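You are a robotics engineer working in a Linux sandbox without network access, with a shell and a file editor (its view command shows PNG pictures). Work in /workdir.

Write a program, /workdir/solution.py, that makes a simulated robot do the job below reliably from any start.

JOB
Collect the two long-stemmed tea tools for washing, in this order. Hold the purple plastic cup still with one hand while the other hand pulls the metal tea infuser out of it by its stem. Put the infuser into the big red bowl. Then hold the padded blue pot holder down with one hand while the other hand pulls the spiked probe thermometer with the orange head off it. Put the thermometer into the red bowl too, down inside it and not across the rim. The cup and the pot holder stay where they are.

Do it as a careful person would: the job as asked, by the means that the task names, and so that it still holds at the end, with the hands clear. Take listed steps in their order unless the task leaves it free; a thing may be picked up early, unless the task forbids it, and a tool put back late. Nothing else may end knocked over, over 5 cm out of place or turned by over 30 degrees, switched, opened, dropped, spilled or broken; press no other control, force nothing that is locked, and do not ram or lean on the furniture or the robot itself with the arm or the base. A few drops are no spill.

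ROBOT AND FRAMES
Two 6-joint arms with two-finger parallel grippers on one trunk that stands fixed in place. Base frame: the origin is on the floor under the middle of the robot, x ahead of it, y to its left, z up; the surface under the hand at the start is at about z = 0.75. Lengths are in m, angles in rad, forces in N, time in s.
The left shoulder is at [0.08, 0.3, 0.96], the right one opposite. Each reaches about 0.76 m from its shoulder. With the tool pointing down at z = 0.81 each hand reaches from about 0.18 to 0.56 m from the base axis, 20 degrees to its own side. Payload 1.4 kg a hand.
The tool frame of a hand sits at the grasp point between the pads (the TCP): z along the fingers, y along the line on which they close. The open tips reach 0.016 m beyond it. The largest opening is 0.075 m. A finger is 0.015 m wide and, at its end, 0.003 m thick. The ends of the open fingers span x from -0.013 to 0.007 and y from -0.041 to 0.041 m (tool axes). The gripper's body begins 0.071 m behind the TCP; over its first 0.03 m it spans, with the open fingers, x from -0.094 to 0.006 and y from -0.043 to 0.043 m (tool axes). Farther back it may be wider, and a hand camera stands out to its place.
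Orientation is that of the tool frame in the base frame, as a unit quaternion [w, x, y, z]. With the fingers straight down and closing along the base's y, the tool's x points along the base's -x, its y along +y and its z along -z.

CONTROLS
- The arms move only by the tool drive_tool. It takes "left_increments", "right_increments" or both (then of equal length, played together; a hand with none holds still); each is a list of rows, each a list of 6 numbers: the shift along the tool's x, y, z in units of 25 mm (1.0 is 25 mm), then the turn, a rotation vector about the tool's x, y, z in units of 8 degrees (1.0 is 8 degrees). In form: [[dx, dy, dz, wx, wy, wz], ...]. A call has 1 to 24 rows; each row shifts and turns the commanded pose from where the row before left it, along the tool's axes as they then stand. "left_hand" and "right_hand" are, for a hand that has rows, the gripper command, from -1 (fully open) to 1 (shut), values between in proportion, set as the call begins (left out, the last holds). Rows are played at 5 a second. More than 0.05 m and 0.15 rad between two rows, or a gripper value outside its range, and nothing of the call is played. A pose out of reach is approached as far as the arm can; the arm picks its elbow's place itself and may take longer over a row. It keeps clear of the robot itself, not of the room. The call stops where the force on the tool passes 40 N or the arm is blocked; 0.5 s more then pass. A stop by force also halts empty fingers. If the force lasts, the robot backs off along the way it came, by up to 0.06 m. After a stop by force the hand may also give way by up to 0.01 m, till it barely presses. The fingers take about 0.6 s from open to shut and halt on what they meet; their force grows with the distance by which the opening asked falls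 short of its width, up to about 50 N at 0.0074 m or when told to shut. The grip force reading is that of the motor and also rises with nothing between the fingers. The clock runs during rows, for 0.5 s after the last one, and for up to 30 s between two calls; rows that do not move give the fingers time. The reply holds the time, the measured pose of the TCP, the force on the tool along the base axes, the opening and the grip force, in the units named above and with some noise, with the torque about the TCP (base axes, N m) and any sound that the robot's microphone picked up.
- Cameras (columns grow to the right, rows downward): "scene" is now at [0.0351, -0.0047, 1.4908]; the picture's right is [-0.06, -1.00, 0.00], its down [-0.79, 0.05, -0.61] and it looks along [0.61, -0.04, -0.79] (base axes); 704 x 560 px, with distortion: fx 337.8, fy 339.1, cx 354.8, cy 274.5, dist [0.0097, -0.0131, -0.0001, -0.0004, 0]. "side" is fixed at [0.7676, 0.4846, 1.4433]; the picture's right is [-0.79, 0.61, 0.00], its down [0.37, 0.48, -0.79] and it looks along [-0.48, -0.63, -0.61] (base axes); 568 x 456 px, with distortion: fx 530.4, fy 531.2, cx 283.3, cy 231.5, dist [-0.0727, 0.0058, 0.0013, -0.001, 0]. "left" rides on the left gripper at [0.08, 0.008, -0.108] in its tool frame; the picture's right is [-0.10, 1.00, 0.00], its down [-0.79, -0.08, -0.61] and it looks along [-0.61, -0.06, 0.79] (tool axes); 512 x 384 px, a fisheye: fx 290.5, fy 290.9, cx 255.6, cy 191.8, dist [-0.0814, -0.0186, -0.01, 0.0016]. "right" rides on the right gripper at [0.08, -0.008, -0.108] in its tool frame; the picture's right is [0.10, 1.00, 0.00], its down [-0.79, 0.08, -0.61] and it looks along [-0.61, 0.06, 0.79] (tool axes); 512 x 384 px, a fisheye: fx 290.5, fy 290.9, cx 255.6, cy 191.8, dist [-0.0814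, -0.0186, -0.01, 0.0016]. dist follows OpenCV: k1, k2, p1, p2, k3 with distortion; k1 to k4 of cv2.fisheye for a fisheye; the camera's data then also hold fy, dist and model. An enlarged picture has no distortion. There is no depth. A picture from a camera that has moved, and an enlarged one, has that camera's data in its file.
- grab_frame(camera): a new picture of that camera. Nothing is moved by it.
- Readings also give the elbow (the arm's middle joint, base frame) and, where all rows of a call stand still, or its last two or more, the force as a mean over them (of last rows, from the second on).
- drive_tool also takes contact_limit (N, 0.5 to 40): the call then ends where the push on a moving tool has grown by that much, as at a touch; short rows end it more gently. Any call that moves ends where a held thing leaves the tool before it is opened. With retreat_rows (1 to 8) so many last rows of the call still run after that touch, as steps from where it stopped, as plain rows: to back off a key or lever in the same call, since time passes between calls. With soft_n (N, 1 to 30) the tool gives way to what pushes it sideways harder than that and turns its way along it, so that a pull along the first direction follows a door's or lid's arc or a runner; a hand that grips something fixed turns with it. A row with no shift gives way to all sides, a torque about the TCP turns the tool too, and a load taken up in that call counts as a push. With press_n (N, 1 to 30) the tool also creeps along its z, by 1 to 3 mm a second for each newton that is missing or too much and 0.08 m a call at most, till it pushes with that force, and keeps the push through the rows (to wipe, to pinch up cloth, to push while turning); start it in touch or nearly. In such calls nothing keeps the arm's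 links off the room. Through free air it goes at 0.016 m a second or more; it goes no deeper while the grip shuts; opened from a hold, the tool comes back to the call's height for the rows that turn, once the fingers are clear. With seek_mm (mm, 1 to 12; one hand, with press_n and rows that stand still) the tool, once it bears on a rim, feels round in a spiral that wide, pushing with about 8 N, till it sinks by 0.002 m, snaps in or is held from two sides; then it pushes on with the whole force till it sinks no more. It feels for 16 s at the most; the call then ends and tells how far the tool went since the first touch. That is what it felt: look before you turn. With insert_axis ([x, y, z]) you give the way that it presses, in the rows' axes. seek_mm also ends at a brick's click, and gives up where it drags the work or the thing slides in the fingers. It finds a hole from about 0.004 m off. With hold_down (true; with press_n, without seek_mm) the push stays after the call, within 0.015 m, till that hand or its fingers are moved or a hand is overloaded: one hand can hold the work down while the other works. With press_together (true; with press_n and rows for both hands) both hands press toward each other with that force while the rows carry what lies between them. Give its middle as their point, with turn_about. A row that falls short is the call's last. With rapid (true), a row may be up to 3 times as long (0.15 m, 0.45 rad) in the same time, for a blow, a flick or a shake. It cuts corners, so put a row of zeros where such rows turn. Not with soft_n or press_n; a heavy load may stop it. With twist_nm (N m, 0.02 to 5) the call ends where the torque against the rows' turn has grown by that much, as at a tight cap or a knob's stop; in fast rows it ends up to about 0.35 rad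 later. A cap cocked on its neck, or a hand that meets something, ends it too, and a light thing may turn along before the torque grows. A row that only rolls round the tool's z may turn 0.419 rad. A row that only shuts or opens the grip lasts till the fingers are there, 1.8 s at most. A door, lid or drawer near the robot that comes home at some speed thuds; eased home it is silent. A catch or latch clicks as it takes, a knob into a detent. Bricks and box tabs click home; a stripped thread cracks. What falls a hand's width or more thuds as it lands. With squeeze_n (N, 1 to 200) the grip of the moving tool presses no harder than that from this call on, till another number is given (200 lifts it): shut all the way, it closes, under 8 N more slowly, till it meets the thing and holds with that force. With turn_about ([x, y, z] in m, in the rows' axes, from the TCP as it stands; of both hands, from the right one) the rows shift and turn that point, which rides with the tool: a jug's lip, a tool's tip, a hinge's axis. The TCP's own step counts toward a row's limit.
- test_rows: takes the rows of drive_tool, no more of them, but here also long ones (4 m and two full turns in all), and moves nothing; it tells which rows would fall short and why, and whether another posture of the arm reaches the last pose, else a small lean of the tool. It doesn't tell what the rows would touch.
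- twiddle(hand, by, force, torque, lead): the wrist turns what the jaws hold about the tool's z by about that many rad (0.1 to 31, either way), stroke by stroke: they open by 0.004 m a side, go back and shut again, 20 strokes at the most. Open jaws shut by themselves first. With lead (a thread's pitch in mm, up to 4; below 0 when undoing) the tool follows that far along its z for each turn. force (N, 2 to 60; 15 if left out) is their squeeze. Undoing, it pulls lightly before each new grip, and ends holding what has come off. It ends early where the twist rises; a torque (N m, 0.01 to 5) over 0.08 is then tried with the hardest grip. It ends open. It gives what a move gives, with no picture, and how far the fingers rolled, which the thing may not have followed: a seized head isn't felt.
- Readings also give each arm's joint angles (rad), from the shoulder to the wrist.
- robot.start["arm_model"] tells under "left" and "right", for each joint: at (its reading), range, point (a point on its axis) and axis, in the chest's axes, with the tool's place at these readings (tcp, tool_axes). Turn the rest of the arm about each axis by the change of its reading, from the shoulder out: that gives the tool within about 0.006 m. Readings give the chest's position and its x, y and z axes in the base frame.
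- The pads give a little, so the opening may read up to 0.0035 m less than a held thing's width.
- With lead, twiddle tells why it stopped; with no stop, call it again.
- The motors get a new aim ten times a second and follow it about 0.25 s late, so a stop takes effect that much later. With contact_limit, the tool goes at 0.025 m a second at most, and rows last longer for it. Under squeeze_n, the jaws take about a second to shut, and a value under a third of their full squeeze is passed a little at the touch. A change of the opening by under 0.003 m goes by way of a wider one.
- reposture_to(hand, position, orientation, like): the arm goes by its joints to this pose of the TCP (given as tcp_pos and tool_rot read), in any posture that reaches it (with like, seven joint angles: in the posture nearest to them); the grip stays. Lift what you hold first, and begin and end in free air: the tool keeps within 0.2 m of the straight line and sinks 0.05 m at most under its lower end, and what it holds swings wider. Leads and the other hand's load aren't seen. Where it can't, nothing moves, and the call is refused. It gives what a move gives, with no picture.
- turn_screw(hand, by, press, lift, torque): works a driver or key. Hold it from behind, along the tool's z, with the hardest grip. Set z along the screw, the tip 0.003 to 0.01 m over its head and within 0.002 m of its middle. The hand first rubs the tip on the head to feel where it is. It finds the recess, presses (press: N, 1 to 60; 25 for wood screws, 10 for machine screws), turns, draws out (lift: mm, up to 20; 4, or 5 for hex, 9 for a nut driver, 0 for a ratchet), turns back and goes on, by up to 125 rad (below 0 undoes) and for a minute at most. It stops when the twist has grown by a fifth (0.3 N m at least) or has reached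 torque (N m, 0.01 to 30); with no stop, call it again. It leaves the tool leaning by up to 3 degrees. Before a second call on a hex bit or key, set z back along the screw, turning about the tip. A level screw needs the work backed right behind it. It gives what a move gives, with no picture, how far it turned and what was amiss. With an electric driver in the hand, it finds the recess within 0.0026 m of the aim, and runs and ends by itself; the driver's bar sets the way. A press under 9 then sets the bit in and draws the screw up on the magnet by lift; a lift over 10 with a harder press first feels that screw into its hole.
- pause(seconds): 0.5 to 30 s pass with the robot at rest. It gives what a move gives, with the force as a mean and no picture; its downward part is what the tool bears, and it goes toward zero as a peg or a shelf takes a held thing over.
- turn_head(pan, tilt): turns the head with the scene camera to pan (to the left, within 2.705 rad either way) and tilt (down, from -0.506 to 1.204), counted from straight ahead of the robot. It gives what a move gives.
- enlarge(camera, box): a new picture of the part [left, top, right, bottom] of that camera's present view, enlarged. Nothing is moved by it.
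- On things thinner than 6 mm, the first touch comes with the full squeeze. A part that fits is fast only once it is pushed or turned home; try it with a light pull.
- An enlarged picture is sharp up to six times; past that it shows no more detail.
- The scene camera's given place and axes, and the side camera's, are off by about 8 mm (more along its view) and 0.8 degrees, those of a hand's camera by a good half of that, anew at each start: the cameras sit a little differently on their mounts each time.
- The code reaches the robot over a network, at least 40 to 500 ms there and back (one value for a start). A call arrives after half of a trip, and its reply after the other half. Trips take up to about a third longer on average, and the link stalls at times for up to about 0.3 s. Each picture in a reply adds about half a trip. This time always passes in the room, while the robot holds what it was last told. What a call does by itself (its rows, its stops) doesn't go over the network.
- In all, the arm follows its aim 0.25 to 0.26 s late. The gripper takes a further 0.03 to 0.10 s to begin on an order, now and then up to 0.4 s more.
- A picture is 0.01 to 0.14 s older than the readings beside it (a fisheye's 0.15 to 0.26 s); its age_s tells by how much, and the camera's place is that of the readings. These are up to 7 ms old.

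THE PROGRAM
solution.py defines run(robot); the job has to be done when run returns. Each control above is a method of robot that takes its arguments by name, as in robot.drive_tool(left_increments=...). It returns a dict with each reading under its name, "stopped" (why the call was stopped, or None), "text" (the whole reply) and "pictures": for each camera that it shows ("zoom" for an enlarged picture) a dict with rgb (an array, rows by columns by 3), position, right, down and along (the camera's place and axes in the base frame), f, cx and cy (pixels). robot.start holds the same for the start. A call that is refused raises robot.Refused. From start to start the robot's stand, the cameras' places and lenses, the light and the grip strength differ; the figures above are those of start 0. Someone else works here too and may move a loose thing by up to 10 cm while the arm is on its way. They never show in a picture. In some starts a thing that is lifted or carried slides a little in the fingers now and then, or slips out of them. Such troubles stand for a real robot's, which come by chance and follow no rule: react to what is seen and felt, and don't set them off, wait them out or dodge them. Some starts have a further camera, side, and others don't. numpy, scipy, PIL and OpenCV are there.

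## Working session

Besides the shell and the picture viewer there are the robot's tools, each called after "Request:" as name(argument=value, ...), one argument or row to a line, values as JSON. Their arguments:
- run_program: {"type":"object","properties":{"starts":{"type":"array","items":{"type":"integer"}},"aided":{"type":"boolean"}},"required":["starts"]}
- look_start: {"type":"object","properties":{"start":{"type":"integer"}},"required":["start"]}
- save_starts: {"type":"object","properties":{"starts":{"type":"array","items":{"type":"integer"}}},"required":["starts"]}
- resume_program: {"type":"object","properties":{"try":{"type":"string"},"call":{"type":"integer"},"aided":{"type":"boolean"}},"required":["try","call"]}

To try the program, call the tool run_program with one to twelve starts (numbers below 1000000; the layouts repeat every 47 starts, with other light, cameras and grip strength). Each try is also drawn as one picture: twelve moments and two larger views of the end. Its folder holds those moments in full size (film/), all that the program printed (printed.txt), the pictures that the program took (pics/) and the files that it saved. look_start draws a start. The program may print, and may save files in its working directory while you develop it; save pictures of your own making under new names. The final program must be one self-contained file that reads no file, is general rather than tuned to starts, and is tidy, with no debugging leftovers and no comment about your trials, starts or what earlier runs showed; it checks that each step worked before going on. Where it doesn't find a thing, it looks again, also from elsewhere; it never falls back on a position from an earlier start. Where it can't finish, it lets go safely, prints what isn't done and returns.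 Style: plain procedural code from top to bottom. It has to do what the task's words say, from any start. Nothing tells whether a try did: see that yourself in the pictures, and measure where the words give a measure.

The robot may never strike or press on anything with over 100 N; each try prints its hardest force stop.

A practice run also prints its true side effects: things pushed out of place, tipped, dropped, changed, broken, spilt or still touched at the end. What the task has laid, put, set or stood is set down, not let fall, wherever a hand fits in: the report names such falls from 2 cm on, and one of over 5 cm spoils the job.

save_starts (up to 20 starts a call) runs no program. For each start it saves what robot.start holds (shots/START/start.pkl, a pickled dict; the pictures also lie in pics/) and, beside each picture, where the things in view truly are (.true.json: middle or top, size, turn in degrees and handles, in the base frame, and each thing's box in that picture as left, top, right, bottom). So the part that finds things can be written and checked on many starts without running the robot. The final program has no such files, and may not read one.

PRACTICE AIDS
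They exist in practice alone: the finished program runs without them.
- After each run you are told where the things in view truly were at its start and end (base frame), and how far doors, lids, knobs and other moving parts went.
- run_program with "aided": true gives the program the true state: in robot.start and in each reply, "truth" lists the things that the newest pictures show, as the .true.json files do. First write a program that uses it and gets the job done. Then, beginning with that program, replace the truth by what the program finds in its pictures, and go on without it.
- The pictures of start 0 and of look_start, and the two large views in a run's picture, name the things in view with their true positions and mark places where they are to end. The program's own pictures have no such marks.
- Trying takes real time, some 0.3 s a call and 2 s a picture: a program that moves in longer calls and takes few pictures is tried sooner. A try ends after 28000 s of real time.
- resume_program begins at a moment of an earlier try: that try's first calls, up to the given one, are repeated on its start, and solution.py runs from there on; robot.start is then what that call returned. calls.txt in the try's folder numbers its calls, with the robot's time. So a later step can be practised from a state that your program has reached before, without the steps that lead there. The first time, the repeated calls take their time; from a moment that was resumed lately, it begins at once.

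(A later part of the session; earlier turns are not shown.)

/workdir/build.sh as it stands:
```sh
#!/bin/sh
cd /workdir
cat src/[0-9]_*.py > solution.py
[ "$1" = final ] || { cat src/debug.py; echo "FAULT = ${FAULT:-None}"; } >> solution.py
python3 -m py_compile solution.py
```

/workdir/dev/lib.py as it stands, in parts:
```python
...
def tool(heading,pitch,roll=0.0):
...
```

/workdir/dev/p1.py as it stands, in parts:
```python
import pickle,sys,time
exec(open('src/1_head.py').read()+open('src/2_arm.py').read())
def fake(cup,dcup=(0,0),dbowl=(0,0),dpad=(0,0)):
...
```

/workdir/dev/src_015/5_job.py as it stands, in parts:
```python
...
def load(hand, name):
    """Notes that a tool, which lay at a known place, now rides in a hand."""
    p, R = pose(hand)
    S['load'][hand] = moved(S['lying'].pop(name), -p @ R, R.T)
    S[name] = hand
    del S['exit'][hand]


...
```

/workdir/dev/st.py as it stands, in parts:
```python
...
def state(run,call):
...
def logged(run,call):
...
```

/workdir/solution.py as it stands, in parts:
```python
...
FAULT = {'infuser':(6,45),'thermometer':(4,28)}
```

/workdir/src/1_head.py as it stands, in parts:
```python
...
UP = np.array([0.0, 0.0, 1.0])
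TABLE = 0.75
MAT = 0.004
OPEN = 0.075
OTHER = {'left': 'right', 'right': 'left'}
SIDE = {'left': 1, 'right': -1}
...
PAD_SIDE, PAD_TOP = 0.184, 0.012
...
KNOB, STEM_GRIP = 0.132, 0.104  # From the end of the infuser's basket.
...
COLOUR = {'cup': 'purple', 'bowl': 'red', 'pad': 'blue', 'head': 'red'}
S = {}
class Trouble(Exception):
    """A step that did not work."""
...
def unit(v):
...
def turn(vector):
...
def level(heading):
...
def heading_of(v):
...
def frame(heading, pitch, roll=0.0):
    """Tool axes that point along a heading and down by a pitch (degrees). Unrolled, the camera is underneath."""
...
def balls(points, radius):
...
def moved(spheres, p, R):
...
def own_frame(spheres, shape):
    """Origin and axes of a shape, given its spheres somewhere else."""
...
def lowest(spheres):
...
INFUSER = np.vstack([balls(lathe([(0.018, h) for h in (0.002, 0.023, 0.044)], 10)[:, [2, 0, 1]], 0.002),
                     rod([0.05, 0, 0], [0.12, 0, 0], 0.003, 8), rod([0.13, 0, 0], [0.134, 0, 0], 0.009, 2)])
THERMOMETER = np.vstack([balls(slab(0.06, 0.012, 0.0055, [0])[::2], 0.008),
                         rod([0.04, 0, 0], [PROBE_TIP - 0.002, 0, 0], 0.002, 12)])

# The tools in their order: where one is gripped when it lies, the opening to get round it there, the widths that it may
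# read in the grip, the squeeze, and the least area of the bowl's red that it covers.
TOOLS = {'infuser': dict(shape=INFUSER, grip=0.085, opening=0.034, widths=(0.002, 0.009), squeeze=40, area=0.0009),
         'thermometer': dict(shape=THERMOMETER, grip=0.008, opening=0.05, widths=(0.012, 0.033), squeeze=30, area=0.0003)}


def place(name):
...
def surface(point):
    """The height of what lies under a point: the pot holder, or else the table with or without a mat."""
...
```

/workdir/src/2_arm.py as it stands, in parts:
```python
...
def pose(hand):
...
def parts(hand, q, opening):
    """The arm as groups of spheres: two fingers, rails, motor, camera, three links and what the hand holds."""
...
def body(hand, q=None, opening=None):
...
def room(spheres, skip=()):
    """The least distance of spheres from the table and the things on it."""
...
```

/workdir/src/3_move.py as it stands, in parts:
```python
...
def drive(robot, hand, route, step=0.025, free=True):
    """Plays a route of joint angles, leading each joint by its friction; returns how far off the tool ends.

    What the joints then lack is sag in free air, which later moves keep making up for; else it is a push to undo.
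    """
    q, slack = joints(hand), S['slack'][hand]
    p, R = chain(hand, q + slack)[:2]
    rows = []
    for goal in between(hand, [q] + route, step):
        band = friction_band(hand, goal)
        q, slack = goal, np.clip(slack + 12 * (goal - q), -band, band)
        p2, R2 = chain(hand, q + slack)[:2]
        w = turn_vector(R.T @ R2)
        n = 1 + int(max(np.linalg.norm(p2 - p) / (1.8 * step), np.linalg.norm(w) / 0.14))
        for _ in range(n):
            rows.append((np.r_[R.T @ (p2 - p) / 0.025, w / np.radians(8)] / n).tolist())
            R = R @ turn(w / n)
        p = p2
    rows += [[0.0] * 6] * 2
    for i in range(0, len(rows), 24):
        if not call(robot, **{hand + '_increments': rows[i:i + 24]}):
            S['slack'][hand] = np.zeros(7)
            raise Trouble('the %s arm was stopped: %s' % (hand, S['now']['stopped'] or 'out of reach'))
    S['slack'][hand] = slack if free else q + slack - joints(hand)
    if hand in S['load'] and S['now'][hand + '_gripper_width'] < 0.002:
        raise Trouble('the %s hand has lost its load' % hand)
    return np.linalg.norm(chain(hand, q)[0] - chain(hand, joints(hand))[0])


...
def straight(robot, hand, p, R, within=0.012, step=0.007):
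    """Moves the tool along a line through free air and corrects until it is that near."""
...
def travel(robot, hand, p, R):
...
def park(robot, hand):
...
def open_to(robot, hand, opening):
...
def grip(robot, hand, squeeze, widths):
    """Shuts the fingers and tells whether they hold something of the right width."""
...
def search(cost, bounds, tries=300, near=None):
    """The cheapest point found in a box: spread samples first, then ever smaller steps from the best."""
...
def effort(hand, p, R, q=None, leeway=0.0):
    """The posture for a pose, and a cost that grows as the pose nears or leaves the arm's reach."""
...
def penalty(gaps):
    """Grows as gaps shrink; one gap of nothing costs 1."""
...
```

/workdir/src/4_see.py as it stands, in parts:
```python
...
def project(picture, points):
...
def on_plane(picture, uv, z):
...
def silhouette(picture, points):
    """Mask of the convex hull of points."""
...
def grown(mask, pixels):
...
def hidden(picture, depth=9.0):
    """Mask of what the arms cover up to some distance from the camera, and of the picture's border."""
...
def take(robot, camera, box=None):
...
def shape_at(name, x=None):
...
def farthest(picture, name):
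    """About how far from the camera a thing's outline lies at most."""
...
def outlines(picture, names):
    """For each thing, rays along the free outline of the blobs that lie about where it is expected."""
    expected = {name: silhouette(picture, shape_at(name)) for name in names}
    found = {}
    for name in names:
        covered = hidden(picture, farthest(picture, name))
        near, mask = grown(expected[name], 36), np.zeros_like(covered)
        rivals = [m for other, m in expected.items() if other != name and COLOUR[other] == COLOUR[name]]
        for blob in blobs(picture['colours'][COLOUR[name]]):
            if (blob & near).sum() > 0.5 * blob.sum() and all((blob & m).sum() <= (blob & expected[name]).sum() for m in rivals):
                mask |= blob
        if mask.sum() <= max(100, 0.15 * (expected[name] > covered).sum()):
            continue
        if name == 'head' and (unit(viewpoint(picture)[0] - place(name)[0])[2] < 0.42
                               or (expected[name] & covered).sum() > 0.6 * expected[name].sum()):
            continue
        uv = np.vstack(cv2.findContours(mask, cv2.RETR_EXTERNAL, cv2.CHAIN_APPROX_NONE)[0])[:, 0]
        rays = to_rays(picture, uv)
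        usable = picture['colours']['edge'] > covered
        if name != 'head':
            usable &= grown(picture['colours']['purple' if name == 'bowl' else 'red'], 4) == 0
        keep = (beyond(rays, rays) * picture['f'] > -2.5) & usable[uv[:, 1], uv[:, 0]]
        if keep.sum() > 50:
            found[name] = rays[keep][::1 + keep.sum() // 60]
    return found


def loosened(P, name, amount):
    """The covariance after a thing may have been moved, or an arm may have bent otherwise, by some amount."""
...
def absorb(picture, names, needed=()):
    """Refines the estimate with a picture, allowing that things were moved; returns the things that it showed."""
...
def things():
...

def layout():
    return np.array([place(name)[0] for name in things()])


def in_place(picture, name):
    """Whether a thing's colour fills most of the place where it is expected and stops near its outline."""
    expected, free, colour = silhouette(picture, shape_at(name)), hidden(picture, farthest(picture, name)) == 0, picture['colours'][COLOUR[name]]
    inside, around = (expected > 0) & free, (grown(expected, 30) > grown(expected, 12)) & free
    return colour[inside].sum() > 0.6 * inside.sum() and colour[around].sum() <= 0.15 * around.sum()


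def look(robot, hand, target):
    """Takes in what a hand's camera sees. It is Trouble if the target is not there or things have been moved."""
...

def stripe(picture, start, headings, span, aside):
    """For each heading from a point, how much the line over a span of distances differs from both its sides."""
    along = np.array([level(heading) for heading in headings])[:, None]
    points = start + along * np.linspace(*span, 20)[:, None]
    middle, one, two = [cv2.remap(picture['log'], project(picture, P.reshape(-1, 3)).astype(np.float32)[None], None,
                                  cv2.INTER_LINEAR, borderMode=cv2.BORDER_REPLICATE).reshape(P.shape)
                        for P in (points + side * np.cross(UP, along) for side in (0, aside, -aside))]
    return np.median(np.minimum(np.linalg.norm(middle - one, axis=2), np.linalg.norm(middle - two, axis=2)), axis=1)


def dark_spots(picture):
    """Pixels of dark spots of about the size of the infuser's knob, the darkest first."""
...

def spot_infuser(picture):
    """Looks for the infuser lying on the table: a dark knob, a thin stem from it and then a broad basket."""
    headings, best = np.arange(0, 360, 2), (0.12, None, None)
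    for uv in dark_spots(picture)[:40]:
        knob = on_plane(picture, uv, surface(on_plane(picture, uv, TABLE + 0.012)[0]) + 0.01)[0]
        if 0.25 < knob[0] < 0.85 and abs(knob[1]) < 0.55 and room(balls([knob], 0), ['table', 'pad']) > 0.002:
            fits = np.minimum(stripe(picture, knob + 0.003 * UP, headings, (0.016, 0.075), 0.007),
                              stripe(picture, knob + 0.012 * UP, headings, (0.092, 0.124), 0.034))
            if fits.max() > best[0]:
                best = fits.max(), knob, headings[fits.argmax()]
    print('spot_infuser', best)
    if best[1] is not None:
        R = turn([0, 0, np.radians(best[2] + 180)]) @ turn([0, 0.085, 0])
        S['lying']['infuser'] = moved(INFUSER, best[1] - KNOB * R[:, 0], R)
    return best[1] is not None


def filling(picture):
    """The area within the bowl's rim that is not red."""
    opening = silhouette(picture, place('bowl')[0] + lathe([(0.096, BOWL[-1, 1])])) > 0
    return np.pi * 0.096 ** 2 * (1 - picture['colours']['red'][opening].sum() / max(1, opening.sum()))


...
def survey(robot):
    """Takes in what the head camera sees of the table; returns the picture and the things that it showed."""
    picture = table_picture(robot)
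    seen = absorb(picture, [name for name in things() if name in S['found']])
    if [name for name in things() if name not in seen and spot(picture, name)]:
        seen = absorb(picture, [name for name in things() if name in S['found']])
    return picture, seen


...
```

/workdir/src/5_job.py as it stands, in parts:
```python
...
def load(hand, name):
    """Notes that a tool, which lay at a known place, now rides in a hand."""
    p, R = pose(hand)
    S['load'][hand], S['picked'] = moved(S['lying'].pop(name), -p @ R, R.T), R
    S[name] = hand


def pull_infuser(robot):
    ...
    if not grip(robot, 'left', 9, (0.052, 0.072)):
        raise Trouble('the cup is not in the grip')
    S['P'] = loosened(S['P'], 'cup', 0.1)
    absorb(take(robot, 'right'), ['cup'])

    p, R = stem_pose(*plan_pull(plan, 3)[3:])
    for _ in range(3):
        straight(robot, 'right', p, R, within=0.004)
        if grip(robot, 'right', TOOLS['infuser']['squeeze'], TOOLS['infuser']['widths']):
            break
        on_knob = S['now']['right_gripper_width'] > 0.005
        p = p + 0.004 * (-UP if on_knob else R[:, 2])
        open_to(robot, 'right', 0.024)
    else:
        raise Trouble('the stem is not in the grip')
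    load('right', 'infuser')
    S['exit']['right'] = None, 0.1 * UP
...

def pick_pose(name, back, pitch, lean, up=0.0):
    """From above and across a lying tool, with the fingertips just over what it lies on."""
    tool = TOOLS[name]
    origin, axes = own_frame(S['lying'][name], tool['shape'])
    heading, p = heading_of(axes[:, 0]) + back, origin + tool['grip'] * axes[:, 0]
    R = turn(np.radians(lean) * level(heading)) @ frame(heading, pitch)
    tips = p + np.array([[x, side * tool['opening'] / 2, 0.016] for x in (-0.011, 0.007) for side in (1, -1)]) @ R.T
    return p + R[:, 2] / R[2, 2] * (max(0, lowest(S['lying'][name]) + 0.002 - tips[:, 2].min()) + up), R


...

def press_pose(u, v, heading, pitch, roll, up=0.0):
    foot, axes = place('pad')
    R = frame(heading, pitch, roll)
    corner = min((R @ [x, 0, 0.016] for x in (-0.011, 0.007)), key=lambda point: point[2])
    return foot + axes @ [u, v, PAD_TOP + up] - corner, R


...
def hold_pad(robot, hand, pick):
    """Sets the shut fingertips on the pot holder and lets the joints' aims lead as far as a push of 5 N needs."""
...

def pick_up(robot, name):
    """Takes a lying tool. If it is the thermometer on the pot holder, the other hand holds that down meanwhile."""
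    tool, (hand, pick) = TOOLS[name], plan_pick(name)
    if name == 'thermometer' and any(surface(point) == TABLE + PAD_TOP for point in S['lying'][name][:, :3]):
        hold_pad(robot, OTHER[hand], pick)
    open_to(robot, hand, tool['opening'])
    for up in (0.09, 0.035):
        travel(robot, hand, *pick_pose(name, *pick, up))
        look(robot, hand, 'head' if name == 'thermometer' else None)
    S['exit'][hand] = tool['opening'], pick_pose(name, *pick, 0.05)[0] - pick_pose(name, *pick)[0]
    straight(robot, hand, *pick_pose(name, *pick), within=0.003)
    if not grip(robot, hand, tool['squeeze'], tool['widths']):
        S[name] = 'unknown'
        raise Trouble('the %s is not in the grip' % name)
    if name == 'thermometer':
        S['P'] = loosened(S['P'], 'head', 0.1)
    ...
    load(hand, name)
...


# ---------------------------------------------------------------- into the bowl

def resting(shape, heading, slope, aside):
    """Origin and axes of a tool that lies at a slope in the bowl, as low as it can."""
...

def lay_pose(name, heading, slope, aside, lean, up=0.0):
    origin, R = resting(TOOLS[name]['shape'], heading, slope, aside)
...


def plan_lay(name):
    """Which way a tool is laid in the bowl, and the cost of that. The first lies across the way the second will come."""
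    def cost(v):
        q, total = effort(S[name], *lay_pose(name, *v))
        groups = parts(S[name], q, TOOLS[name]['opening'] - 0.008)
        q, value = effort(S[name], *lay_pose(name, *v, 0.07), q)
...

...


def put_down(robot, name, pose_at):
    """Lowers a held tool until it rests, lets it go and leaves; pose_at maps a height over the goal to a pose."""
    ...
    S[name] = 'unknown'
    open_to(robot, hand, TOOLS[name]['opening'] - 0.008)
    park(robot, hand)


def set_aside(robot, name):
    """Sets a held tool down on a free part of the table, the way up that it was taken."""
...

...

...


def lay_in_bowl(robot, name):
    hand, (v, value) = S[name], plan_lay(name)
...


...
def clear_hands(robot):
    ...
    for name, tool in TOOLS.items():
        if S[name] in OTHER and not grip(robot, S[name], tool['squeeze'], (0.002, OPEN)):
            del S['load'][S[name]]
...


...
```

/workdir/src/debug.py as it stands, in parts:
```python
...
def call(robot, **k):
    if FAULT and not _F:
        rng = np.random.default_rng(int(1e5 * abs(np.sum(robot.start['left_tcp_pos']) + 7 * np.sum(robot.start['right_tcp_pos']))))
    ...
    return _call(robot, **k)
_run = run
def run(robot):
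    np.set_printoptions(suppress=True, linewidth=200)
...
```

View /workdir/dev/m.png

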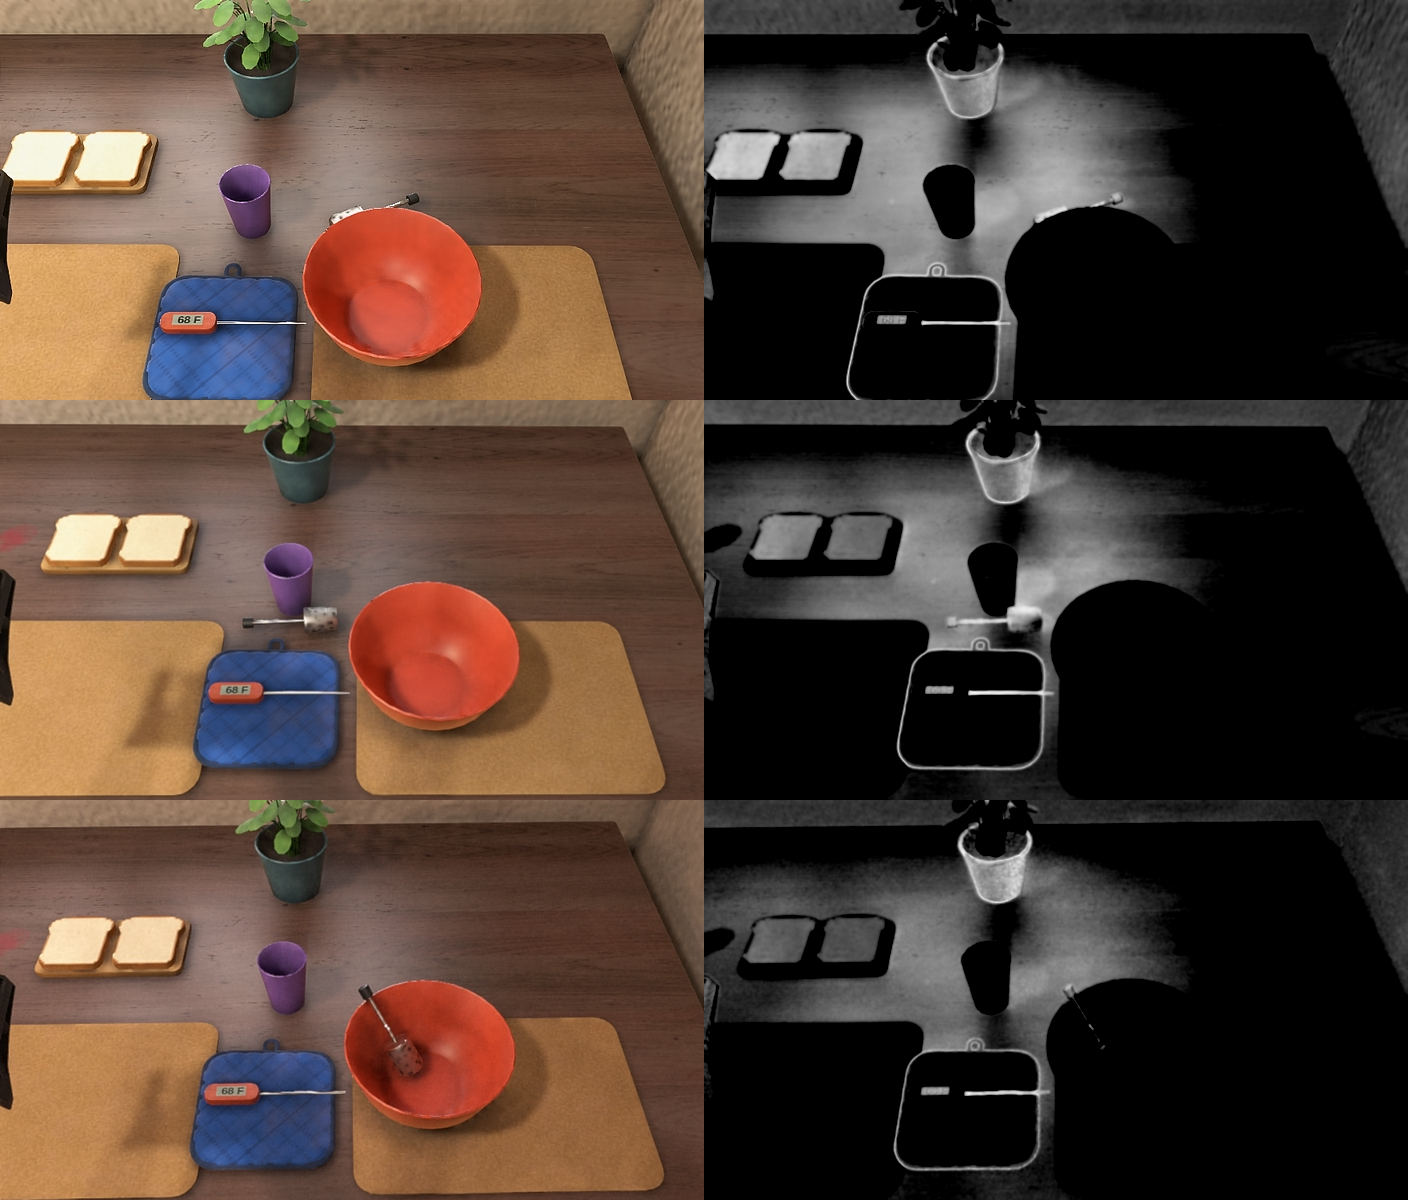

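```bash
cd /workdir && cat > dev/i2.py <<'E'
exec(open('/workdir/dev/st.py').read())
import os
def sample(pic,P):
    return cv2.remap(pic['log'],project(pic,P.reshape(-1,3)).astype(np.float32)[None],None,cv2.INTER_LINEAR,borderMode=cv2.BORDER_REPLICATE).reshape(P.shape)
def cands(pic):
    H=np.arange(0,360,2);out=[]
    for uv in dark_spots(pic)[:40]:
        knob = on_plane(pic, uv, surface(on_plane(pic, uv, TABLE + 0.012)[0]) + 0.01)[0]
        if 0.25 < knob[0] < 0.85 and abs(knob[1]) < 0.55 and room(balls([knob], 0), ['table', 'pad','infuser']) > 0.002:
            s1=stripe(pic, knob + 0.003 * UP, H, (0.016, 0.075), 0.007);s2=stripe(pic, knob + 0.012 * UP, H, (0.092, 0.124), 0.034)
            f=np.minimum(s1,s2);k=f.argmax()
            d=level(H[k]);n=np.cross(UP,d)
            P=knob+0.012*UP+np.linspace(0.092,0.124,12)[:,None,None]*d+np.linspace(-0.012,0.012,9)[None,:,None]*n
            g=sample(pic,P).reshape(-1,3);kn=sample(pic,knob[None,None])[0,0]
            ch=np.median(np.hypot(g[:,0]-g[:,1],g[:,2]-g[:,1]))
            if f[k]>0.12:out.append((round(float(f[k]),2),knob[:2].round(3).tolist(),int(H[k]),'s1 %.2f s2 %.2f chroma %.2f std %.2f bright %.2f knobchroma %.2f'%(s1[k],s2[k],ch,g.mean(1).std(),np.median(g.mean(1))-kn.mean(),np.hypot(kn[0]-kn[1],kn[2]-kn[1]))))
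    return sorted(out)[::-1]
for run,c in [a.split(':') for a in sys.argv[1:]]:
    c=int(c);state(run,c+1);pic=logged(run,c);print(run,c)
    for o in cands(pic)[:7]:print('   ',o)
E
python3 dev/i2.py 016_start31:41 016_start31:69 016_start34:41 016_start32:42 016_start33:72
```

```text
016_start31 41
    (0.8, [0.446, 0.076], 182, 's1 0.80 s2 1.13 chroma 0.29 std 0.19 bright 0.51 knobchroma 0.17')
    (0.76, [0.468, 0.075], 180, 's1 0.76 s2 1.17 chroma 0.27 std 0.21 bright 0.27 knobchroma 0.13')
    (0.73, [0.373, 0.073], 2, 's1 0.78 s2 0.73 chroma 0.29 std 0.19 bright 0.57 knobchroma 0.12')
    (0.6, [0.41, 0.223], 278, 's1 0.67 s2 0.60 chroma 0.56 std 0.23 bright 0.09 knobchroma 0.48')
    (0.6, [0.324, 0.14], 94, 's1 0.60 s2 0.64 chroma 0.54 std 0.31 bright 0.70 knobchroma 0.09')
    (0.57, [0.332, 0.078], 354, 's1 0.57 s2 0.77 chroma 0.18 std 0.29 bright 0.52 knobchroma 0.17')
    (0.56, [0.423, 0.076], 354, 's1 0.56 s2 0.59 chroma 0.78 std 0.30 bright 0.86 knobchroma 0.17')
016_start31 69
    (0.87, [0.42, 0.09], 174, 's1 0.87 s2 1.13 chroma 0.31 std 0.23 bright 0.73 knobchroma 0.14')
    (0.77, [0.32, 0.102], 352, 's1 0.77 s2 1.24 chroma 0.20 std 0.23 bright 0.35 knobchroma 0.14')
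    (0.75, [0.428, 0.236], 260, 's1 1.27 s2 0.75 chroma 0.57 std 0.23 bright -0.06 knobchroma 0.15')
    (0.69, [0.409, 0.254], 270, 's1 0.69 s2 0.81 chroma 0.59 std 0.22 bright 0.31 knobchroma 0.45')
    (0.68, [0.401, 0.092], 76, 's1 0.68 s2 0.86 chroma 0.58 std 0.28 bright 0.80 knobchroma 0.13')
    (0.65, [0.366, 0.095], 354, 's1 0.87 s2 0.65 chroma 0.19 std 0.14 bright 0.86 knobchroma 0.13')
    (0.61, [0.325, 0.264], 260, 's1 0.61 s2 0.64 chroma 0.33 std 0.15 bright 0.30 knobchroma 0.27')
016_start34 41
    (0.91, [0.608, 0.167], 278, 's1 0.91 s2 1.02 chroma 0.08 std 0.16 bright 1.16 knobchroma 0.16')
    (0.7, [0.455, 0.209], 282, 's1 0.71 s2 0.70 chroma 0.58 std 0.36 bright 0.09 knobchroma 0.24')
    (0.66, [0.478, 0.025], 82, 's1 0.66 s2 0.69 chroma 0.58 std 0.29 bright 0.33 knobchroma 0.12')
    (0.61, [0.5, 0.024], 180, 's1 0.61 s2 1.12 chroma 0.33 std 0.20 bright 0.10 knobchroma 0.13')
    (0.6, [0.408, 0.024], 0, 's1 0.60 s2 0.78 chroma 0.24 std 0.16 bright 0.62 knobchroma 0.18')
    (0.58, [0.489, 0.126], 262, 's1 0.98 s2 0.58 chroma 0.25 std 0.23 bright 0.62 knobchroma 0.56')
    (0.55, [0.375, 0.138], 272, 's1 0.55 s2 0.56 chroma 0.33 std 0.18 bright -0.04 knobchroma 0.13')
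016_start32 42
    (1.17, [0.671, -0.02], 202, 's1 1.22 s2 1.17 chroma 0.77 std 0.29 bright 0.24 knobchroma 0.20')
    (0.65, [0.5, 0.025], 180, 's1 0.65 s2 0.91 chroma 0.33 std 0.20 bright 0.10 knobchroma 0.15')
    (0.59, [0.386, 0.029], 354, 's1 0.59 s2 0.79 chroma 0.24 std 0.21 bright 0.67 knobchroma 0.16')
    (0.54, [0.716, 0.28], 4, 's1 0.70 s2 0.54 chroma 0.31 std 0.33 bright 0.86 knobchroma 0.54')
    (0.52, [0.46, 0.171], 280, 's1 0.52 s2 0.53 chroma 0.51 std 0.30 bright 0.41 knobchroma 0.54')
    (0.5, [0.476, 0.21], 268, 's1 0.50 s2 0.52 chroma 0.56 std 0.27 bright 0.10 knobchroma 0.21')
    (0.49, [0.374, 0.193], 270, 's1 0.49 s2 0.50 chroma 0.46 std 0.19 bright 0.22 knobchroma 0.35')
016_start33 72
    (0.95, [0.483, 0.039], 182, 's1 0.95 s2 1.08 chroma 0.52 std 0.25 bright -0.28 knobchroma 0.24')
    (0.59, [0.412, 0.02], 358, 's1 0.64 s2 0.59 chroma 0.52 std 0.19 bright 0.55 knobchroma 0.46')
    (0.55, [0.448, 0.027], 174, 's1 0.55 s2 0.92 chroma 0.44 std 0.11 bright 0.13 knobchroma 0.42')
    (0.48, [0.489, 0.209], 146, 's1 0.48 s2 0.63 chroma 0.52 std 0.17 bright 0.42 knobchroma 0.31')
    (0.47, [0.514, 0.106], 258, 's1 0.47 s2 0.47 chroma 0.58 std 0.30 bright 0.43 knobchroma 0.37')
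    (0.44, [0.369, 0.022], 142, 's1 0.44 s2 0.97 chroma 0.44 std 0.02 bright 0.35 knobchroma 0.55')
    (0.39, [0.461, -0.022], 66, 's1 0.39 s2 0.42 chroma 0.38 std 0.18 bright 0.71 knobchroma 0.58')
```

```bash
cd /workdir && cp -r src dev/src_016 && python3 - <<'E'
import re
def sub(f,a,b,n=1):
    s=open(f).read();assert s.count(a)>=1,(f,a);assert n!=1 or s.count(a)==1,(f,a,s.count(a));open(f,'w').write(s.replace(a,b))
h='src/1_head.py'
sub(h,"""# The tools in their order: where one is gripped when it lies, the opening to get round it there, the widths that it may
# read in the grip, the squeeze, and the least area of the bowl's red that it covers.
TOOLS = {'infuser': dict(shape=INFUSER, grip=0.085, opening=0.034, widths=(0.002, 0.009), squeeze=40, area=0.0009),
         'thermometer': dict(shape=THERMOMETER, grip=0.008, opening=0.05, widths=(0.012, 0.033), squeeze=30, area=0.0003)}
""","""# For a thin part and for the thermometer's head: the opening to get round it, and the widths that it may read in the grip.
THIN, THICK = dict(opening=0.032, widths=(EMPTY, 0.009)), dict(opening=0.05, widths=(0.012, 0.033))

# The tools in their order: where one may be held when it lies (the best place first), the squeeze, and the least area of
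# the bowl's red that it covers.
TOOLS = {'infuser': dict(shape=INFUSER, holds=[dict(THIN, x=x) for x in (0.085, 0.105, 0.068)], squeeze=40, area=0.0005),
         'thermometer': dict(shape=THERMOMETER, holds=[dict(THICK, x=0.008)] + [dict(THIN, x=x) for x in (0.06, 0.095)],
                             squeeze=30, area=0.0003)}
""")
sub(h,"OPEN = 0.075\n","OPEN, EMPTY = 0.075, 0.0012\n")
sub('src/3_move.py',"S['now'][hand + '_gripper_width'] < 0.002:","S['now'][hand + '_gripper_width'] < EMPTY:")
s='src/4_see.py'
sub(s,"""            usable &= grown(picture['colours']['purple' if name == 'bowl' else 'red'], 4) == 0
""","""            usable &= grown(picture['colours']['purple' if name == 'bowl' else 'red'], 4) == 0
        for rival in rivals:
            if (mask & rival).sum() > 0.2 * rival.sum():
                usable &= grown(rival, 8) == 0
""")
sub(s,"""    expected, free, colour = silhouette(picture, shape_at(name)), hidden(picture, farthest(picture, name)) == 0, picture['colours'][COLOUR[name]]
    inside,""","""    expected, colour = silhouette(picture, shape_at(name)), picture['colours'][COLOUR[name]]
    free = hidden(picture, farthest(picture, name)) == 0
    if name == 'head':
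        free &= grown(silhouette(picture, shape_at('bowl')), 8) <= expected
    inside,""")
sub(s,'''def stripe(picture, start, headings, span, aside):
    """For each heading from a point, how much the line over a span of distances differs from both its sides."""
    along = np.array([level(heading) for heading in headings])[:, None]
    points = start + along * np.linspace(*span, 20)[:, None]
    middle, one, two = [cv2.remap(picture['log'], project(picture, P.reshape(-1, 3)).astype(np.float32)[None], None,
                                  cv2.INTER_LINEAR, borderMode=cv2.BORDER_REPLICATE).reshape(P.shape)
                        for P in (points + side * np.cross(UP, along) for side in (0, aside, -aside))]
    return''','''def colours_along(picture, start, headings, span, aside=0.0):
    """For each heading from a point, the log colours over a span of distances, on that line or beside it."""
    along = np.array([level(heading) for heading in headings])[:, None]
    P = start + along * np.linspace(*span, 20)[:, None] + aside * np.cross(UP, along)
    uv = project(picture, P.reshape(-1, 3)).astype(np.float32).reshape(len(P), -1, 2)
    return cv2.remap(picture['log'], uv, None, cv2.INTER_LINEAR, borderMode=cv2.BORDER_REPLICATE)


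def stripe(picture, start, headings, span, aside):
    """For each heading from a point, how much the line over a span of distances differs from both its sides."""
    middle, one, two = [colours_along(picture, start, headings, span, side) for side in (0, aside, -aside)]
    return''')
a=open(s).read();i=a.index('def spot_infuser');j=a.index('def filling')
a=a[:i]+'''def infuser_signs(picture, knob, headings):
    """For each heading, how clearly there are a dark round knob, a thin brighter stem and a broad grey basket."""
    black = colours_along(picture, knob, [0], (0, 0)).max(2).mean()
    around = colours_along(picture, knob, headings, (0.016, 0.02)).max(2).mean(1)
    stem = colours_along(picture, knob + 0.003 * UP, headings, (0.016, 0.075)).max(2)
    basket = colours_along(picture, knob + 0.012 * UP, headings, (0.092, 0.124))
    return np.array([np.full(len(headings), np.percentile(around, 5) - black),
                     np.median(stem, axis=1) - black,
                     stripe(picture, knob + 0.003 * UP, headings, (0.016, 0.075), 0.007),
                     stripe(picture, knob + 0.012 * UP, headings, (0.092, 0.124), 0.034),
                     1.2 - 2 * np.median(np.ptp(basket, axis=2), axis=1)])


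def spot_infuser(picture):
    """Looks for the infuser lying on the table, and notes where."""
    headings, best = np.arange(0, 360, 2), (0.25, None, None)
    for uv in dark_spots(picture)[:60]:
        knob = on_plane(picture, uv, surface(on_plane(picture, uv, TABLE + 0.012)[0]) + 0.01)[0]
        if 0.25 < knob[0] < 0.85 and abs(knob[1]) < 0.55:
            fits = infuser_signs(picture, knob, headings).min(0)
            if fits.max() > best[0]:
                best = fits.max(), knob, headings[fits.argmax()]
    print('spot_infuser', best)
    if best[1] is not None:
        R = turn([0, 0, np.radians(best[2] + 180)]) @ turn([0, 0.085, 0])
        S['lying']['infuser'] = moved(INFUSER, best[1] - KNOB * R[:, 0], R)
    return best[1] is not None


'''+a[j:]
open(s,'w').write(a)
sub(s,"""        absorb(picture, [name for name in things() if name in S['found']])
        return finder(picture)
""","""        absorb(picture, known_things())
        success = finder(picture)
        absorb(picture, known_things() if success else [])
        return success
""")
sub(s,"absorb(picture, [name for name in things() if name in S['found']])","absorb(picture, known_things())",0)
sub(s,"""def layout():""","""def known_things():
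    return [name for name in things() if name in S['found']]


def layout():""")

j='src/5_job.py'
a=open(j).read()
i=a.index('def pick_pose');k=a.index('def press_pose')
a=a[:i]+'''def pick_pose(name, hold, back, pitch, lean, up=0.0):
    """From above and across a lying tool, with the fingertips just over what it lies on."""
    origin, axes = own_frame(S['lying'][name], TOOLS[name]['shape'])
    heading, p = heading_of(axes[:, 0]) + back, origin + hold['x'] * axes[:, 0]
    R = turn(np.radians(lean) * level(heading)) @ frame(heading, pitch)
    tips = p + np.array([[x, side * hold['opening'] / 2, 0.016] for x in (-0.011, 0.007) for side in (1, -1)]) @ R.T
    return p + R[:, 2] / R[2, 2] * (max(0, lowest(S['lying'][name]) + 0.002 - tips[:, 2].min()) + up), R


def plan_pick(name):
    """Which hand takes a lying tool, and how. A hand that has not reached into the bowl is the last choice."""
    def cost(hand, hold, back, v):
        p, R = pick_pose(name, hold, back, *v)
        q, total = effort(hand, p, R)
        groups = parts(hand, q, hold['opening'])
        q, value = effort(hand, *pick_pose(name, hold, back, *v, 0.05), q)
        gaps = [room(np.vstack(groups[:2]), [name, 'table', 'pad']), room(np.vstack(groups[2:])), room(body(hand, q), [name])]
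        shallow = max(0, (origin + hold['x'] * axes[:, 0] - p) @ R[:, 2] - 0.011)
        return total + value + penalty(gaps) + 600 * shallow + 3e-4 * ((v[0] - 78) ** 2 + v[1] ** 2) + 0.002 * back

    origin, axes = own_frame(S['lying'][name], TOOLS[name]['shape'])
    best = (9, None, None)
    for rank, hold in enumerate(TOOLS[name]['holds']):
        for hand in OTHER if best[0] > 1 else ():
            for back in (0, 180):
                v, value = search(lambda v: cost(hand, hold, back, v), [(35, 115), (-45, 45)], 60)
                dislike = value + 0.3 * rank + 5 * (hand == S['too short'])
                if value < 2.6 and dislike < best[0]:
                    best = dislike, hand, (hold, back, *v)
    print('plan_pick', best)
    if not best[1]:
        raise Trouble('the %s lies where no hand can take it' % name)
    return best[1:]


'''+a[k:]
i=a.index('def pick_up');k=a.index('# ---------------------------------------------------------------- into the bowl')
a=a[:i]+'''def from_under_rim(name):
    """How far a lying tool has to be drawn away from the bowl before it can be lifted."""
    out = (S['lying'][name][:, :3] - place('bowl')[0]) * [1, 1, 0]
    distance = np.linalg.norm(out, axis=1) - S['lying'][name][:, 3]
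    return (0.12 - distance.min()) * (distance.min() < 0.104) * unit(out[distance.argmin()])


def pick_up(robot, name):
    """Takes a lying tool. If it is the thermometer on the pot holder, the other hand holds that down meanwhile."""
    hand, pick = plan_pick(name)
    hold = pick[0]
    if name == 'thermometer' and any(surface(point) == TABLE + PAD_TOP for point in S['lying'][name][:, :3]):
        hold_pad(robot, OTHER[hand], pick)
    open_to(robot, hand, hold['opening'])
    for up in (0.09, 0.035):
        travel(robot, hand, *pick_pose(name, *pick, up))
        look(robot, hand, 'head' if name == 'thermometer' else None)
    S['exit'][hand] = hold['opening'], pick_pose(name, *pick, 0.05)[0] - pick_pose(name, *pick)[0]
    straight(robot, hand, *pick_pose(name, *pick), within=0.003)
    if not grip(robot, hand, TOOLS[name]['squeeze'], hold['widths']):
        S[name] = 'unknown'
        raise Trouble('the %s is not in the grip' % name)
    if name == 'thermometer':
        S['P'] = loosened(S['P'], 'head', 0.1)
        absorb(take(robot, hand), ['head'])
    aside, (p, R) = from_under_rim(name), pick_pose(name, *pick, 0.05)
    load(hand, name)
    del S['exit'][hand]
    if aside.any():
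        straight(robot, hand, pose(hand)[0] + aside + 0.01 * UP, R)
    straight(robot, hand, p + aside, R)
    park(robot, OTHER[hand])


'''+a[k:]
i=a.index('def lay_pose');k=a.index('def plan_lay')
a=a[:i]+'''def carry_pose(name, origin, axes, lean):
    """The pose of the hand that puts its tool at an origin and axes, with the fingers leaning to one side."""
    held_at, held_axes = own_frame(S['load'][S[name]], TOOLS[name]['shape'])
    along = held_axes[:, 0]
    upward = unit(along[2] * along - UP)
    R = axes @ turn([np.radians(lean), 0, 0]) @ np.array([along, np.cross(upward, along), upward])
    return origin - R @ held_at, R


def lay_pose(name, heading, slope, aside, lean, up=0.0):
    origin, axes = resting(TOOLS[name]['shape'], heading, slope, aside)
    return carry_pose(name, origin + up * UP - 0.003 * level(heading), axes, lean)


def release_opening(hand):
    return max(0.026, S['now'][hand + '_gripper_width'] + 0.015)


'''+a[k:]
a=a.replace("groups = parts(S[name], q, TOOLS[name]['opening'] - 0.008)","groups = parts(S[name], q, release_opening(S[name]))")
a=a.replace("open_to(robot, hand, TOOLS[name]['opening'] - 0.008)","open_to(robot, hand, release_opening(hand))")
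i=a.index('def set_aside');k=a.index('def lay_in_bowl')
a=a[:i]+'''def aside_pose(name, x, y, heading, up=0.0):
    axes = turn([0, 0, np.radians(heading)])
    height = TABLE + MAT + up - lowest(TOOLS[name]['shape'])
    return carry_pose(name, np.array([x, y, height]) - TOOLS[name]['holds'][0]['x'] * axes[:, 0], axes, 0)


def set_aside(robot, name):
    """Lays a held tool on a free part of the table, as near the middle as there is room."""
    def cost(v):
        q, total = effort(hand, *aside_pose(name, *v))
        return total + penalty([room(body(hand, q, OPEN), ['table']) - 0.015]) + 3 * abs(v[1])

    hand = S[name]
    v = search(cost, [(0.36, 0.56), (-0.4, 0.4), (-180, 180)])[0]
    travel(robot, hand, *aside_pose(name, *v, 0.06))
    straight(robot, hand, *aside_pose(name, *v, 0.028))
    put_down(robot, name, lambda up: aside_pose(name, *v, up))


'''+a[k:]
a=a.replace("S['load'][hand], S['picked'] = moved(S['lying'].pop(name), -p @ R, R.T), R","S['load'][hand] = moved(S['lying'].pop(name), -p @ R, R.T)")
a=a.replace("TOOLS['infuser']['squeeze'], TOOLS['infuser']['widths']","TOOLS['infuser']['squeeze'], THIN['widths']")
a=a.replace("tool['squeeze'], (0.002, OPEN))","tool['squeeze'], (EMPTY, OPEN))")
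open(j,'w').write(a)
E
./build.sh && cat dev/fake.py | head -120; python3 - <<'E'
import json,glob,numpy as np
for s in range(5):
    t=json.load(open(glob.glob(f'/workdir/shots/{s}/**/*scene*.true.json',recursive=True)[0]))
    t=t if isinstance(t,list) else t.get('things',t)
    d={x['name']:x for x in t}
    print([(k,v.get('centre'),v.get('size')) for k,v in d.items()] if s==0 else '')
E
```

```text
"""kinematic stand-in with flat-colour pictures, to catch coding and planning errors"""
import pickle,sys,time,glob,copy,numpy as np,cv2
from scipy.spatial.transform import Rotation
src=''.join(open(f).read() for f in sorted(glob.glob('/workdir/src/[0-9]_*.py')))
def module(debug=False):
    g={};exec(compile(src+(open('/workdir/src/debug.py').read().replace("_pk.dump(","(lambda *a:0)(").replace("open('log.pkl', 'wb')","0")+"FAULT=None\n" if debug else ''),'solution.py','exec'),g);return g
class Fake:
    class Refused(Exception):pass
    def __init__(s,n,seed,move=None):
        s.T=T=module();s.start=st=pickle.load(open(f'/workdir/shots/{n}/start.pkl','rb'));S=s.S=T['S'];rng=np.random.default_rng(seed)
        S.update(now=dict(st),chest=np.array(st['chest position']),x=np.zeros(len(T['SLOT']) and max(v.stop for v in T['SLOT'].values())),load={},lying={},laid={},infuser='cup',thermometer='out',model={h:{k:np.array(v,float) for k,v in st['arm_model'][h].items()} for h in('left','right')})
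        S['joints']={};T['note'](S['now']);S['levers']={h:T['jacobian'](p,a,b)[:3] for h in('left','right') for p,_,a,b in[T['chain'](h,T['joints'](h))]}
        S['eye']={h:T['find_eye'](h,st['pictures'][h]) for h in('left','right')}
        cup=np.array([(0.61,0.05),(0.66,0.15),(0.61,0.15),(0.66,0.10),(0.61,0.10)][n%5]);SL=T['SLOT']
        for h in('left','right'):S['x'][SL[h]][:9]=rng.normal(size=9)*T['ARM_SPREAD'][:9]*0.7
        import os
        if os.environ.get('D'):
            d=np.radians(eval(os.environ['D']));S['x'][SL['left']][3:6]=d[:3];S['x'][SL['right']][3:6]=d[3:]
        S['x'][SL['scene']]=rng.normal(size=6)*T['SCENE_SPREAD']*0.6
        S['x'][SL['cup']]=[*cup,0.75,0];S['x'][SL['bowl']]=[*(cup+[-0.16,-0.2]),0.754,0]
        S['x'][SL['pad']]=[*(cup+[-0.191,0.019]),0.75,0];S['x'][SL['head']]=[*(cup+[-0.18,0.064]),0.762,-np.pi/2]
        s.move=move;T['update_lying']();s.n=0;s.worst={};s.head=(0,0.92)
    def reply(s,**k): return dict(copy.copy(s.S['now']),**{'stopped':None,'text':'','pictures':{},**k})
    def turn_head(s,pan,tilt): s.head=pan,tilt;return s.reply()
    def pause(s,seconds): return s.reply()
    def drive_tool(s,**k):
        T,S=s.T,s.S;s.n+=1
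        for h in('left','right'):
            rows=k.get(h+'_increments')
            if rows is None:continue
            assert 1<=len(rows)<=24
            if h+'_hand' in k:
                w=(1-k[h+'_hand'])/2*0.075;p,R=T['pose'](h)
                if h in S['load'] and 'squeeze_n' not in k and w>S['now'][h+'_gripper_width']:
                    nm='infuser' if S['infuser']==h else 'thermometer';S['lying'][nm]=T['moved'](S['load'].pop(h),p,R);S[nm]='bowl';print('   FAKE release',nm,'gap to bowl %.4f'%T['room'](S['lying'][nm],['infuser','thermometer','table']))
                if 'squeeze_n' in k and h in S['load']:w=S['now'][h+'_gripper_width']
                if 'squeeze_n' in k and w==0:
                    for nm,P,ww in(('cup',T['place']('cup')[0]+[0,0,0.06],0.063),('infuser',T['place']('cup')[0]+[0,0,0.112],0.004),('thermometer',T['place']('head')[0]+[0,0,0.016],0.026)):
                        if np.linalg.norm(P-p)<0.025:
                            w=ww;print('   FAKE grip',nm,((P-p)@R*1000).round(1))
                            if nm!='cup':S['load'][h]=T['moved'](S['lying'].pop(nm),-p@R,R.T);S[nm]=h
                S['now'][h+'_gripper_width']=w
            q=T['joints'](h);slack=s.__dict__.setdefault(h,np.zeros(7));aim=q+slack;p,R=T['chain'](h,aim)[:2]
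            for r in rows:
                r=np.array(r);assert np.linalg.norm(r[:3])*0.025<=0.05 and np.linalg.norm(r[3:])*np.radians(8)<=0.15
                p=p+R@r[:3]*0.025;R=R@T['turn'](r[3:]*np.radians(8))
                for it in range(8):
                    a,A,pts,ax=T['chain'](h,aim);J=np.vstack([np.cross(ax,a-pts).T,0.2*ax.T])
                    aim=aim+np.insert(np.linalg.solve(J.T@J+1e-6*np.eye(6),J.T@np.r_[p-a,0.2*T['turn_vector'](R@A.T)]),2,0)
                b=T['friction_band'](h,q);q0=q;q=np.clip(q,aim-b,aim+b)
                if h=='right' and S['now'][h+'_gripper_width']<0.001 and T['parts'](h,q,0)[0][:,2].min()<0.762:q=q0
                if h in S['load'] and T['room'](T['parts'](h,q,0)[-1],['table','cup','pad'])<-0.002 and T['pose'](h)[0][2]>T['true_chain'](h,q)[0][2]:q=q0
                S['now'][h+'_joint angles']=q.round(3);S['joints'][h]=q;a,A=T['chain'](h,q)[:2];S['now'][h+'_tcp_pos']=a;S['now'][h+'_tool_rot']=np.roll(Rotation.from_matrix(A).as_quat(),1)
                g=T['parts'](h,q,S['now'][h+'_gripper_width']);o=T['body'](T['OTHER'][h])
                for nm,v in(('body',T['room'](np.vstack(g[2:8]))),('fingers',T['room'](np.vstack(g[:2]),['cup','infuser','thermometer','pad','table'])),('hands',T['gap'](np.vstack(g),o)),('bend',q[3]-T['limits'](h,T['true_chain'](h,q)[2])[0][3])):
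                    if v<s.worst.get((h,nm),(1,))[0]:s.worst[h,nm]=(round(float(v),4),s.n)
            s.__dict__[h]=aim-q
            if s.move:
                nm,d=s.move;P=T['place'](nm)[0]
                if np.linalg.norm(T['pose'](h)[0]-P)<0.17:
                    for m in(['pad','head'] if nm=='pad' else [nm]):S['x'][T['SLOT'][m]][:2]+=d
                    T['update_lying']();s.move=None;print('   FAKE moved',nm,d)
        return s.reply()
    def draw(s,pic,cam):
        T,S=s.T,s.S;pic=dict(pic,camera=cam);im=np.zeros(pic['rgb'].shape,np.uint8);im[:]=(110,85,75);pos=T['viewpoint'](pic)[0]
        it=[(9,T['shape_at']('pad'),(50,90,200)),(np.linalg.norm(T['place']('cup')[0]-pos),T['shape_at']('cup'),(90,50,120)),(np.linalg.norm(T['place']('bowl')[0]-pos),T['shape_at']('bowl'),(200,60,40))]
        if S['thermometer']=='out':
            d=np.linalg.norm(T['place']('head')[0]-pos);it+=[(d,T['shape_at']('head'),(200,60,40)),(d,T['skin'](S['lying']['thermometer'][-12:]),(150,150,150))]
        for nm,sp in S['lying'].items():
            if nm=='infuser':it+=[(0.001,T['skin'](sp[-2:]),(25,25,25))]+([] if S[nm]=='cup' else[(0.002,T['skin'](sp[:30]),(170,170,170)),(0.002,T['skin'](sp[30:38]),(170,170,170))])
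            elif S[nm]=='bowl':it+=[(0.002,T['skin'](sp[:16]),(170,170,170))]
        for h in('left','right'):
            g=T['parts'](h,T['joints'](h),S['now'][h+'_gripper_width'])
            it+=[(np.linalg.norm(x[:,:3].mean(0)-pos),T['skin'](x),(40,40,40)) for x in(g[:3]+g[8:] if h==cam else g)]
        for d,P,c in sorted(it,key=lambda x:-x[0]):im[cv2.erode(T['silhouette'](pic,P),np.ones((2,2),np.uint8))>0]=c
        pic['rgb']=im;del pic['camera'];return pic
    def scene(s):
        R=s.T['frame'](np.degrees(s.head[0]),np.degrees(s.head[1]))
        return dict(rgb=np.zeros((560,704,3),np.uint8),position=np.array([0.035,0,1.49]),right=-R[:,1],down=R[:,0],along=R[:,2],f=338.,cx=352.,cy=280.)
    def grab_frame(s,camera): return s.reply(pictures={camera:s.draw(s.scene() if camera=='scene' else s.start['pictures'][camera],camera)})
    def enlarge(s,camera,box):
        c=s.scene();k=704/(box[2]-box[0]);c.update(f=338*k,cx=(352-box[0])*k,cy=(280-box[1])*k,rgb=np.zeros((int((box[3]-box[1])*k),704,3),np.uint8))
        return s.reply(pictures={'zoom':s.draw(c,camera)})
if __name__=='__main__':
    mv=(sys.argv[3],np.array(sys.argv[4:6],float)) if len(sys.argv)>3 else None
    f=Fake(int(sys.argv[1]),int(sys.argv[2]),mv);module(True)['run'](f);print(f.worst)
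[('purple plastic cup', [0.61, 0.05, 0.798], [0.072, 0.072, 0.095]), ('tea infuser', [0.61, 0.05, 0.824], [0.04, 0.039, 0.14]), ('popcorn bowl', [0.45, -0.15, 0.805], [0.22, 0.22, 0.101]), ('pot holder', [0.43, 0.069, 0.758], [0.182, 0.201, 0.012]), ('probe thermometer', [0.43, 0.056, 0.77], [0.192, 0.028, 0.016]), ('cork placemat', [0.43, -0.25, 0.752], [0.4, 0.28, 0.004]), ('slice of bread', [0.729, 0.404, 0.771], None), ('bread board', [0.73, 0.345, 0.757], [0.24, 0.125, 0.014])]
```

```bash
cd /workdir && sed -i 's/distance.min() < 0.104/distance.min() < 0.102/' src/5_job.py && python3 - <<'E'
s=open('src/debug.py').read()
s=s.replace("    if FAULT and not _F:","    if isinstance(FAULT, dict) and not _F:")
s=s.replace("_run = run\n",'''_lay = lay_in_bowl
_count = {'infuser': 0, 'thermometer': 0}
def lay_in_bowl(robot, name):
    if isinstance(FAULT, tuple) and _count[name] < FAULT[name == 'thermometer']:
        _count[name] += 1; hand = S[name]
        rng = np.random.default_rng(int(1e5 * abs(np.sum(robot.start['left_tcp_pos']))) + _count[name] + 10 * len(name))
        want = np.array([rng.uniform(0.4, 0.62), rng.uniform(-0.15, 0.3), rng.uniform(-180, 180)])
        def cost(v):
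            q, total = effort(hand, *aside_pose(name, *v))
            return total + penalty([room(body(hand, q, 0.04), ['table']) - 0.004]) + 3 * np.linalg.norm(v[:2] - want[:2]) + 0.1 * (1 - np.cos(np.radians(v[2] - want[2])))
        v, val = search(cost, [(0.34, 0.66), (-0.4, 0.4), (-180, 180)]); print('SHUFFLE', name, v.round(3), round(val, 2))
        travel(robot, hand, *aside_pose(name, *v, 0.06))
        straight(robot, hand, *aside_pose(name, *v, 0.028))
        put_down(robot, name, lambda up: aside_pose(name, *v, up))
        if name == 'infuser' and _count[name] == 1:
            for h in OTHER:
                travel(robot, h, np.array([0.5, 0.2 * SIDE[h], TABLE + 0.25]), frame(-30 * SIDE[h], 70)); absorb(take(robot, h), known_things()); park(robot, h)
        raise Trouble('shuffled')
    return _lay(robot, name)
_pick = pick_up
def pick_up(robot, name):
    t = S.get('truth', {}).get({'infuser': 'tea infuser', 'thermometer': 'probe thermometer'}[name])
    o, a = own_frame(S['lying'][name], TOOLS[name]['shape'])
    print('LYING', name, (o + (0.07 if name == 'infuser' else 0.058) * a[:, 0]).round(3), round(heading_of(a[:, 0])), t and {k: t[k] for k in t if k not in ('name', 'box')})
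    return _pick(robot, name)
_keep = keep_trying
def keep_trying(robot, work, tries):
    return _keep(robot, work, tries + (sum(FAULT) if isinstance(FAULT, tuple) and work is do_job else 0))
_run = run
''')
open('src/debug.py','w').write(s)
E
./build.sh; for a in "0 1" "1 2" "2 3 bowl 0.05 -0.08" "3 4 cup -0.03 0.09" "4 5 head 0.04 0.03" "0 6 pad -0.03 0.09" "1 7 cup 0.07 -0.07" "2 8 bowl -0.07 -0.07"; do (timeout 550 python3 dev/fake.py $a > "/tmp/fake_$(echo $a | tr ' ' _).txt" 2>&1 &) ; done; nproc; sleep 150; for f in /tmp/fake_*; do echo "== $f"; grep -E "Trouble|FAKE|The |Not done|Error|plan_|^lay|^\{" $f | cut -c1-260; done
```

```text
2
== /tmp/fake_0_1.txt
== /tmp/fake_0_6_pad_-0.03_0.09.txt
== /tmp/fake_1_2.txt
== /tmp/fake_1_7_cup_0.07_-0.07.txt
== /tmp/fake_2_3_bowl_0.05_-0.08.txt
== /tmp/fake_2_8_bowl_-0.07_-0.07.txt
== /tmp/fake_3_4_cup_-0.03_0.09.txt
== /tmp/fake_4_5_head_0.04_0.03.txt
```

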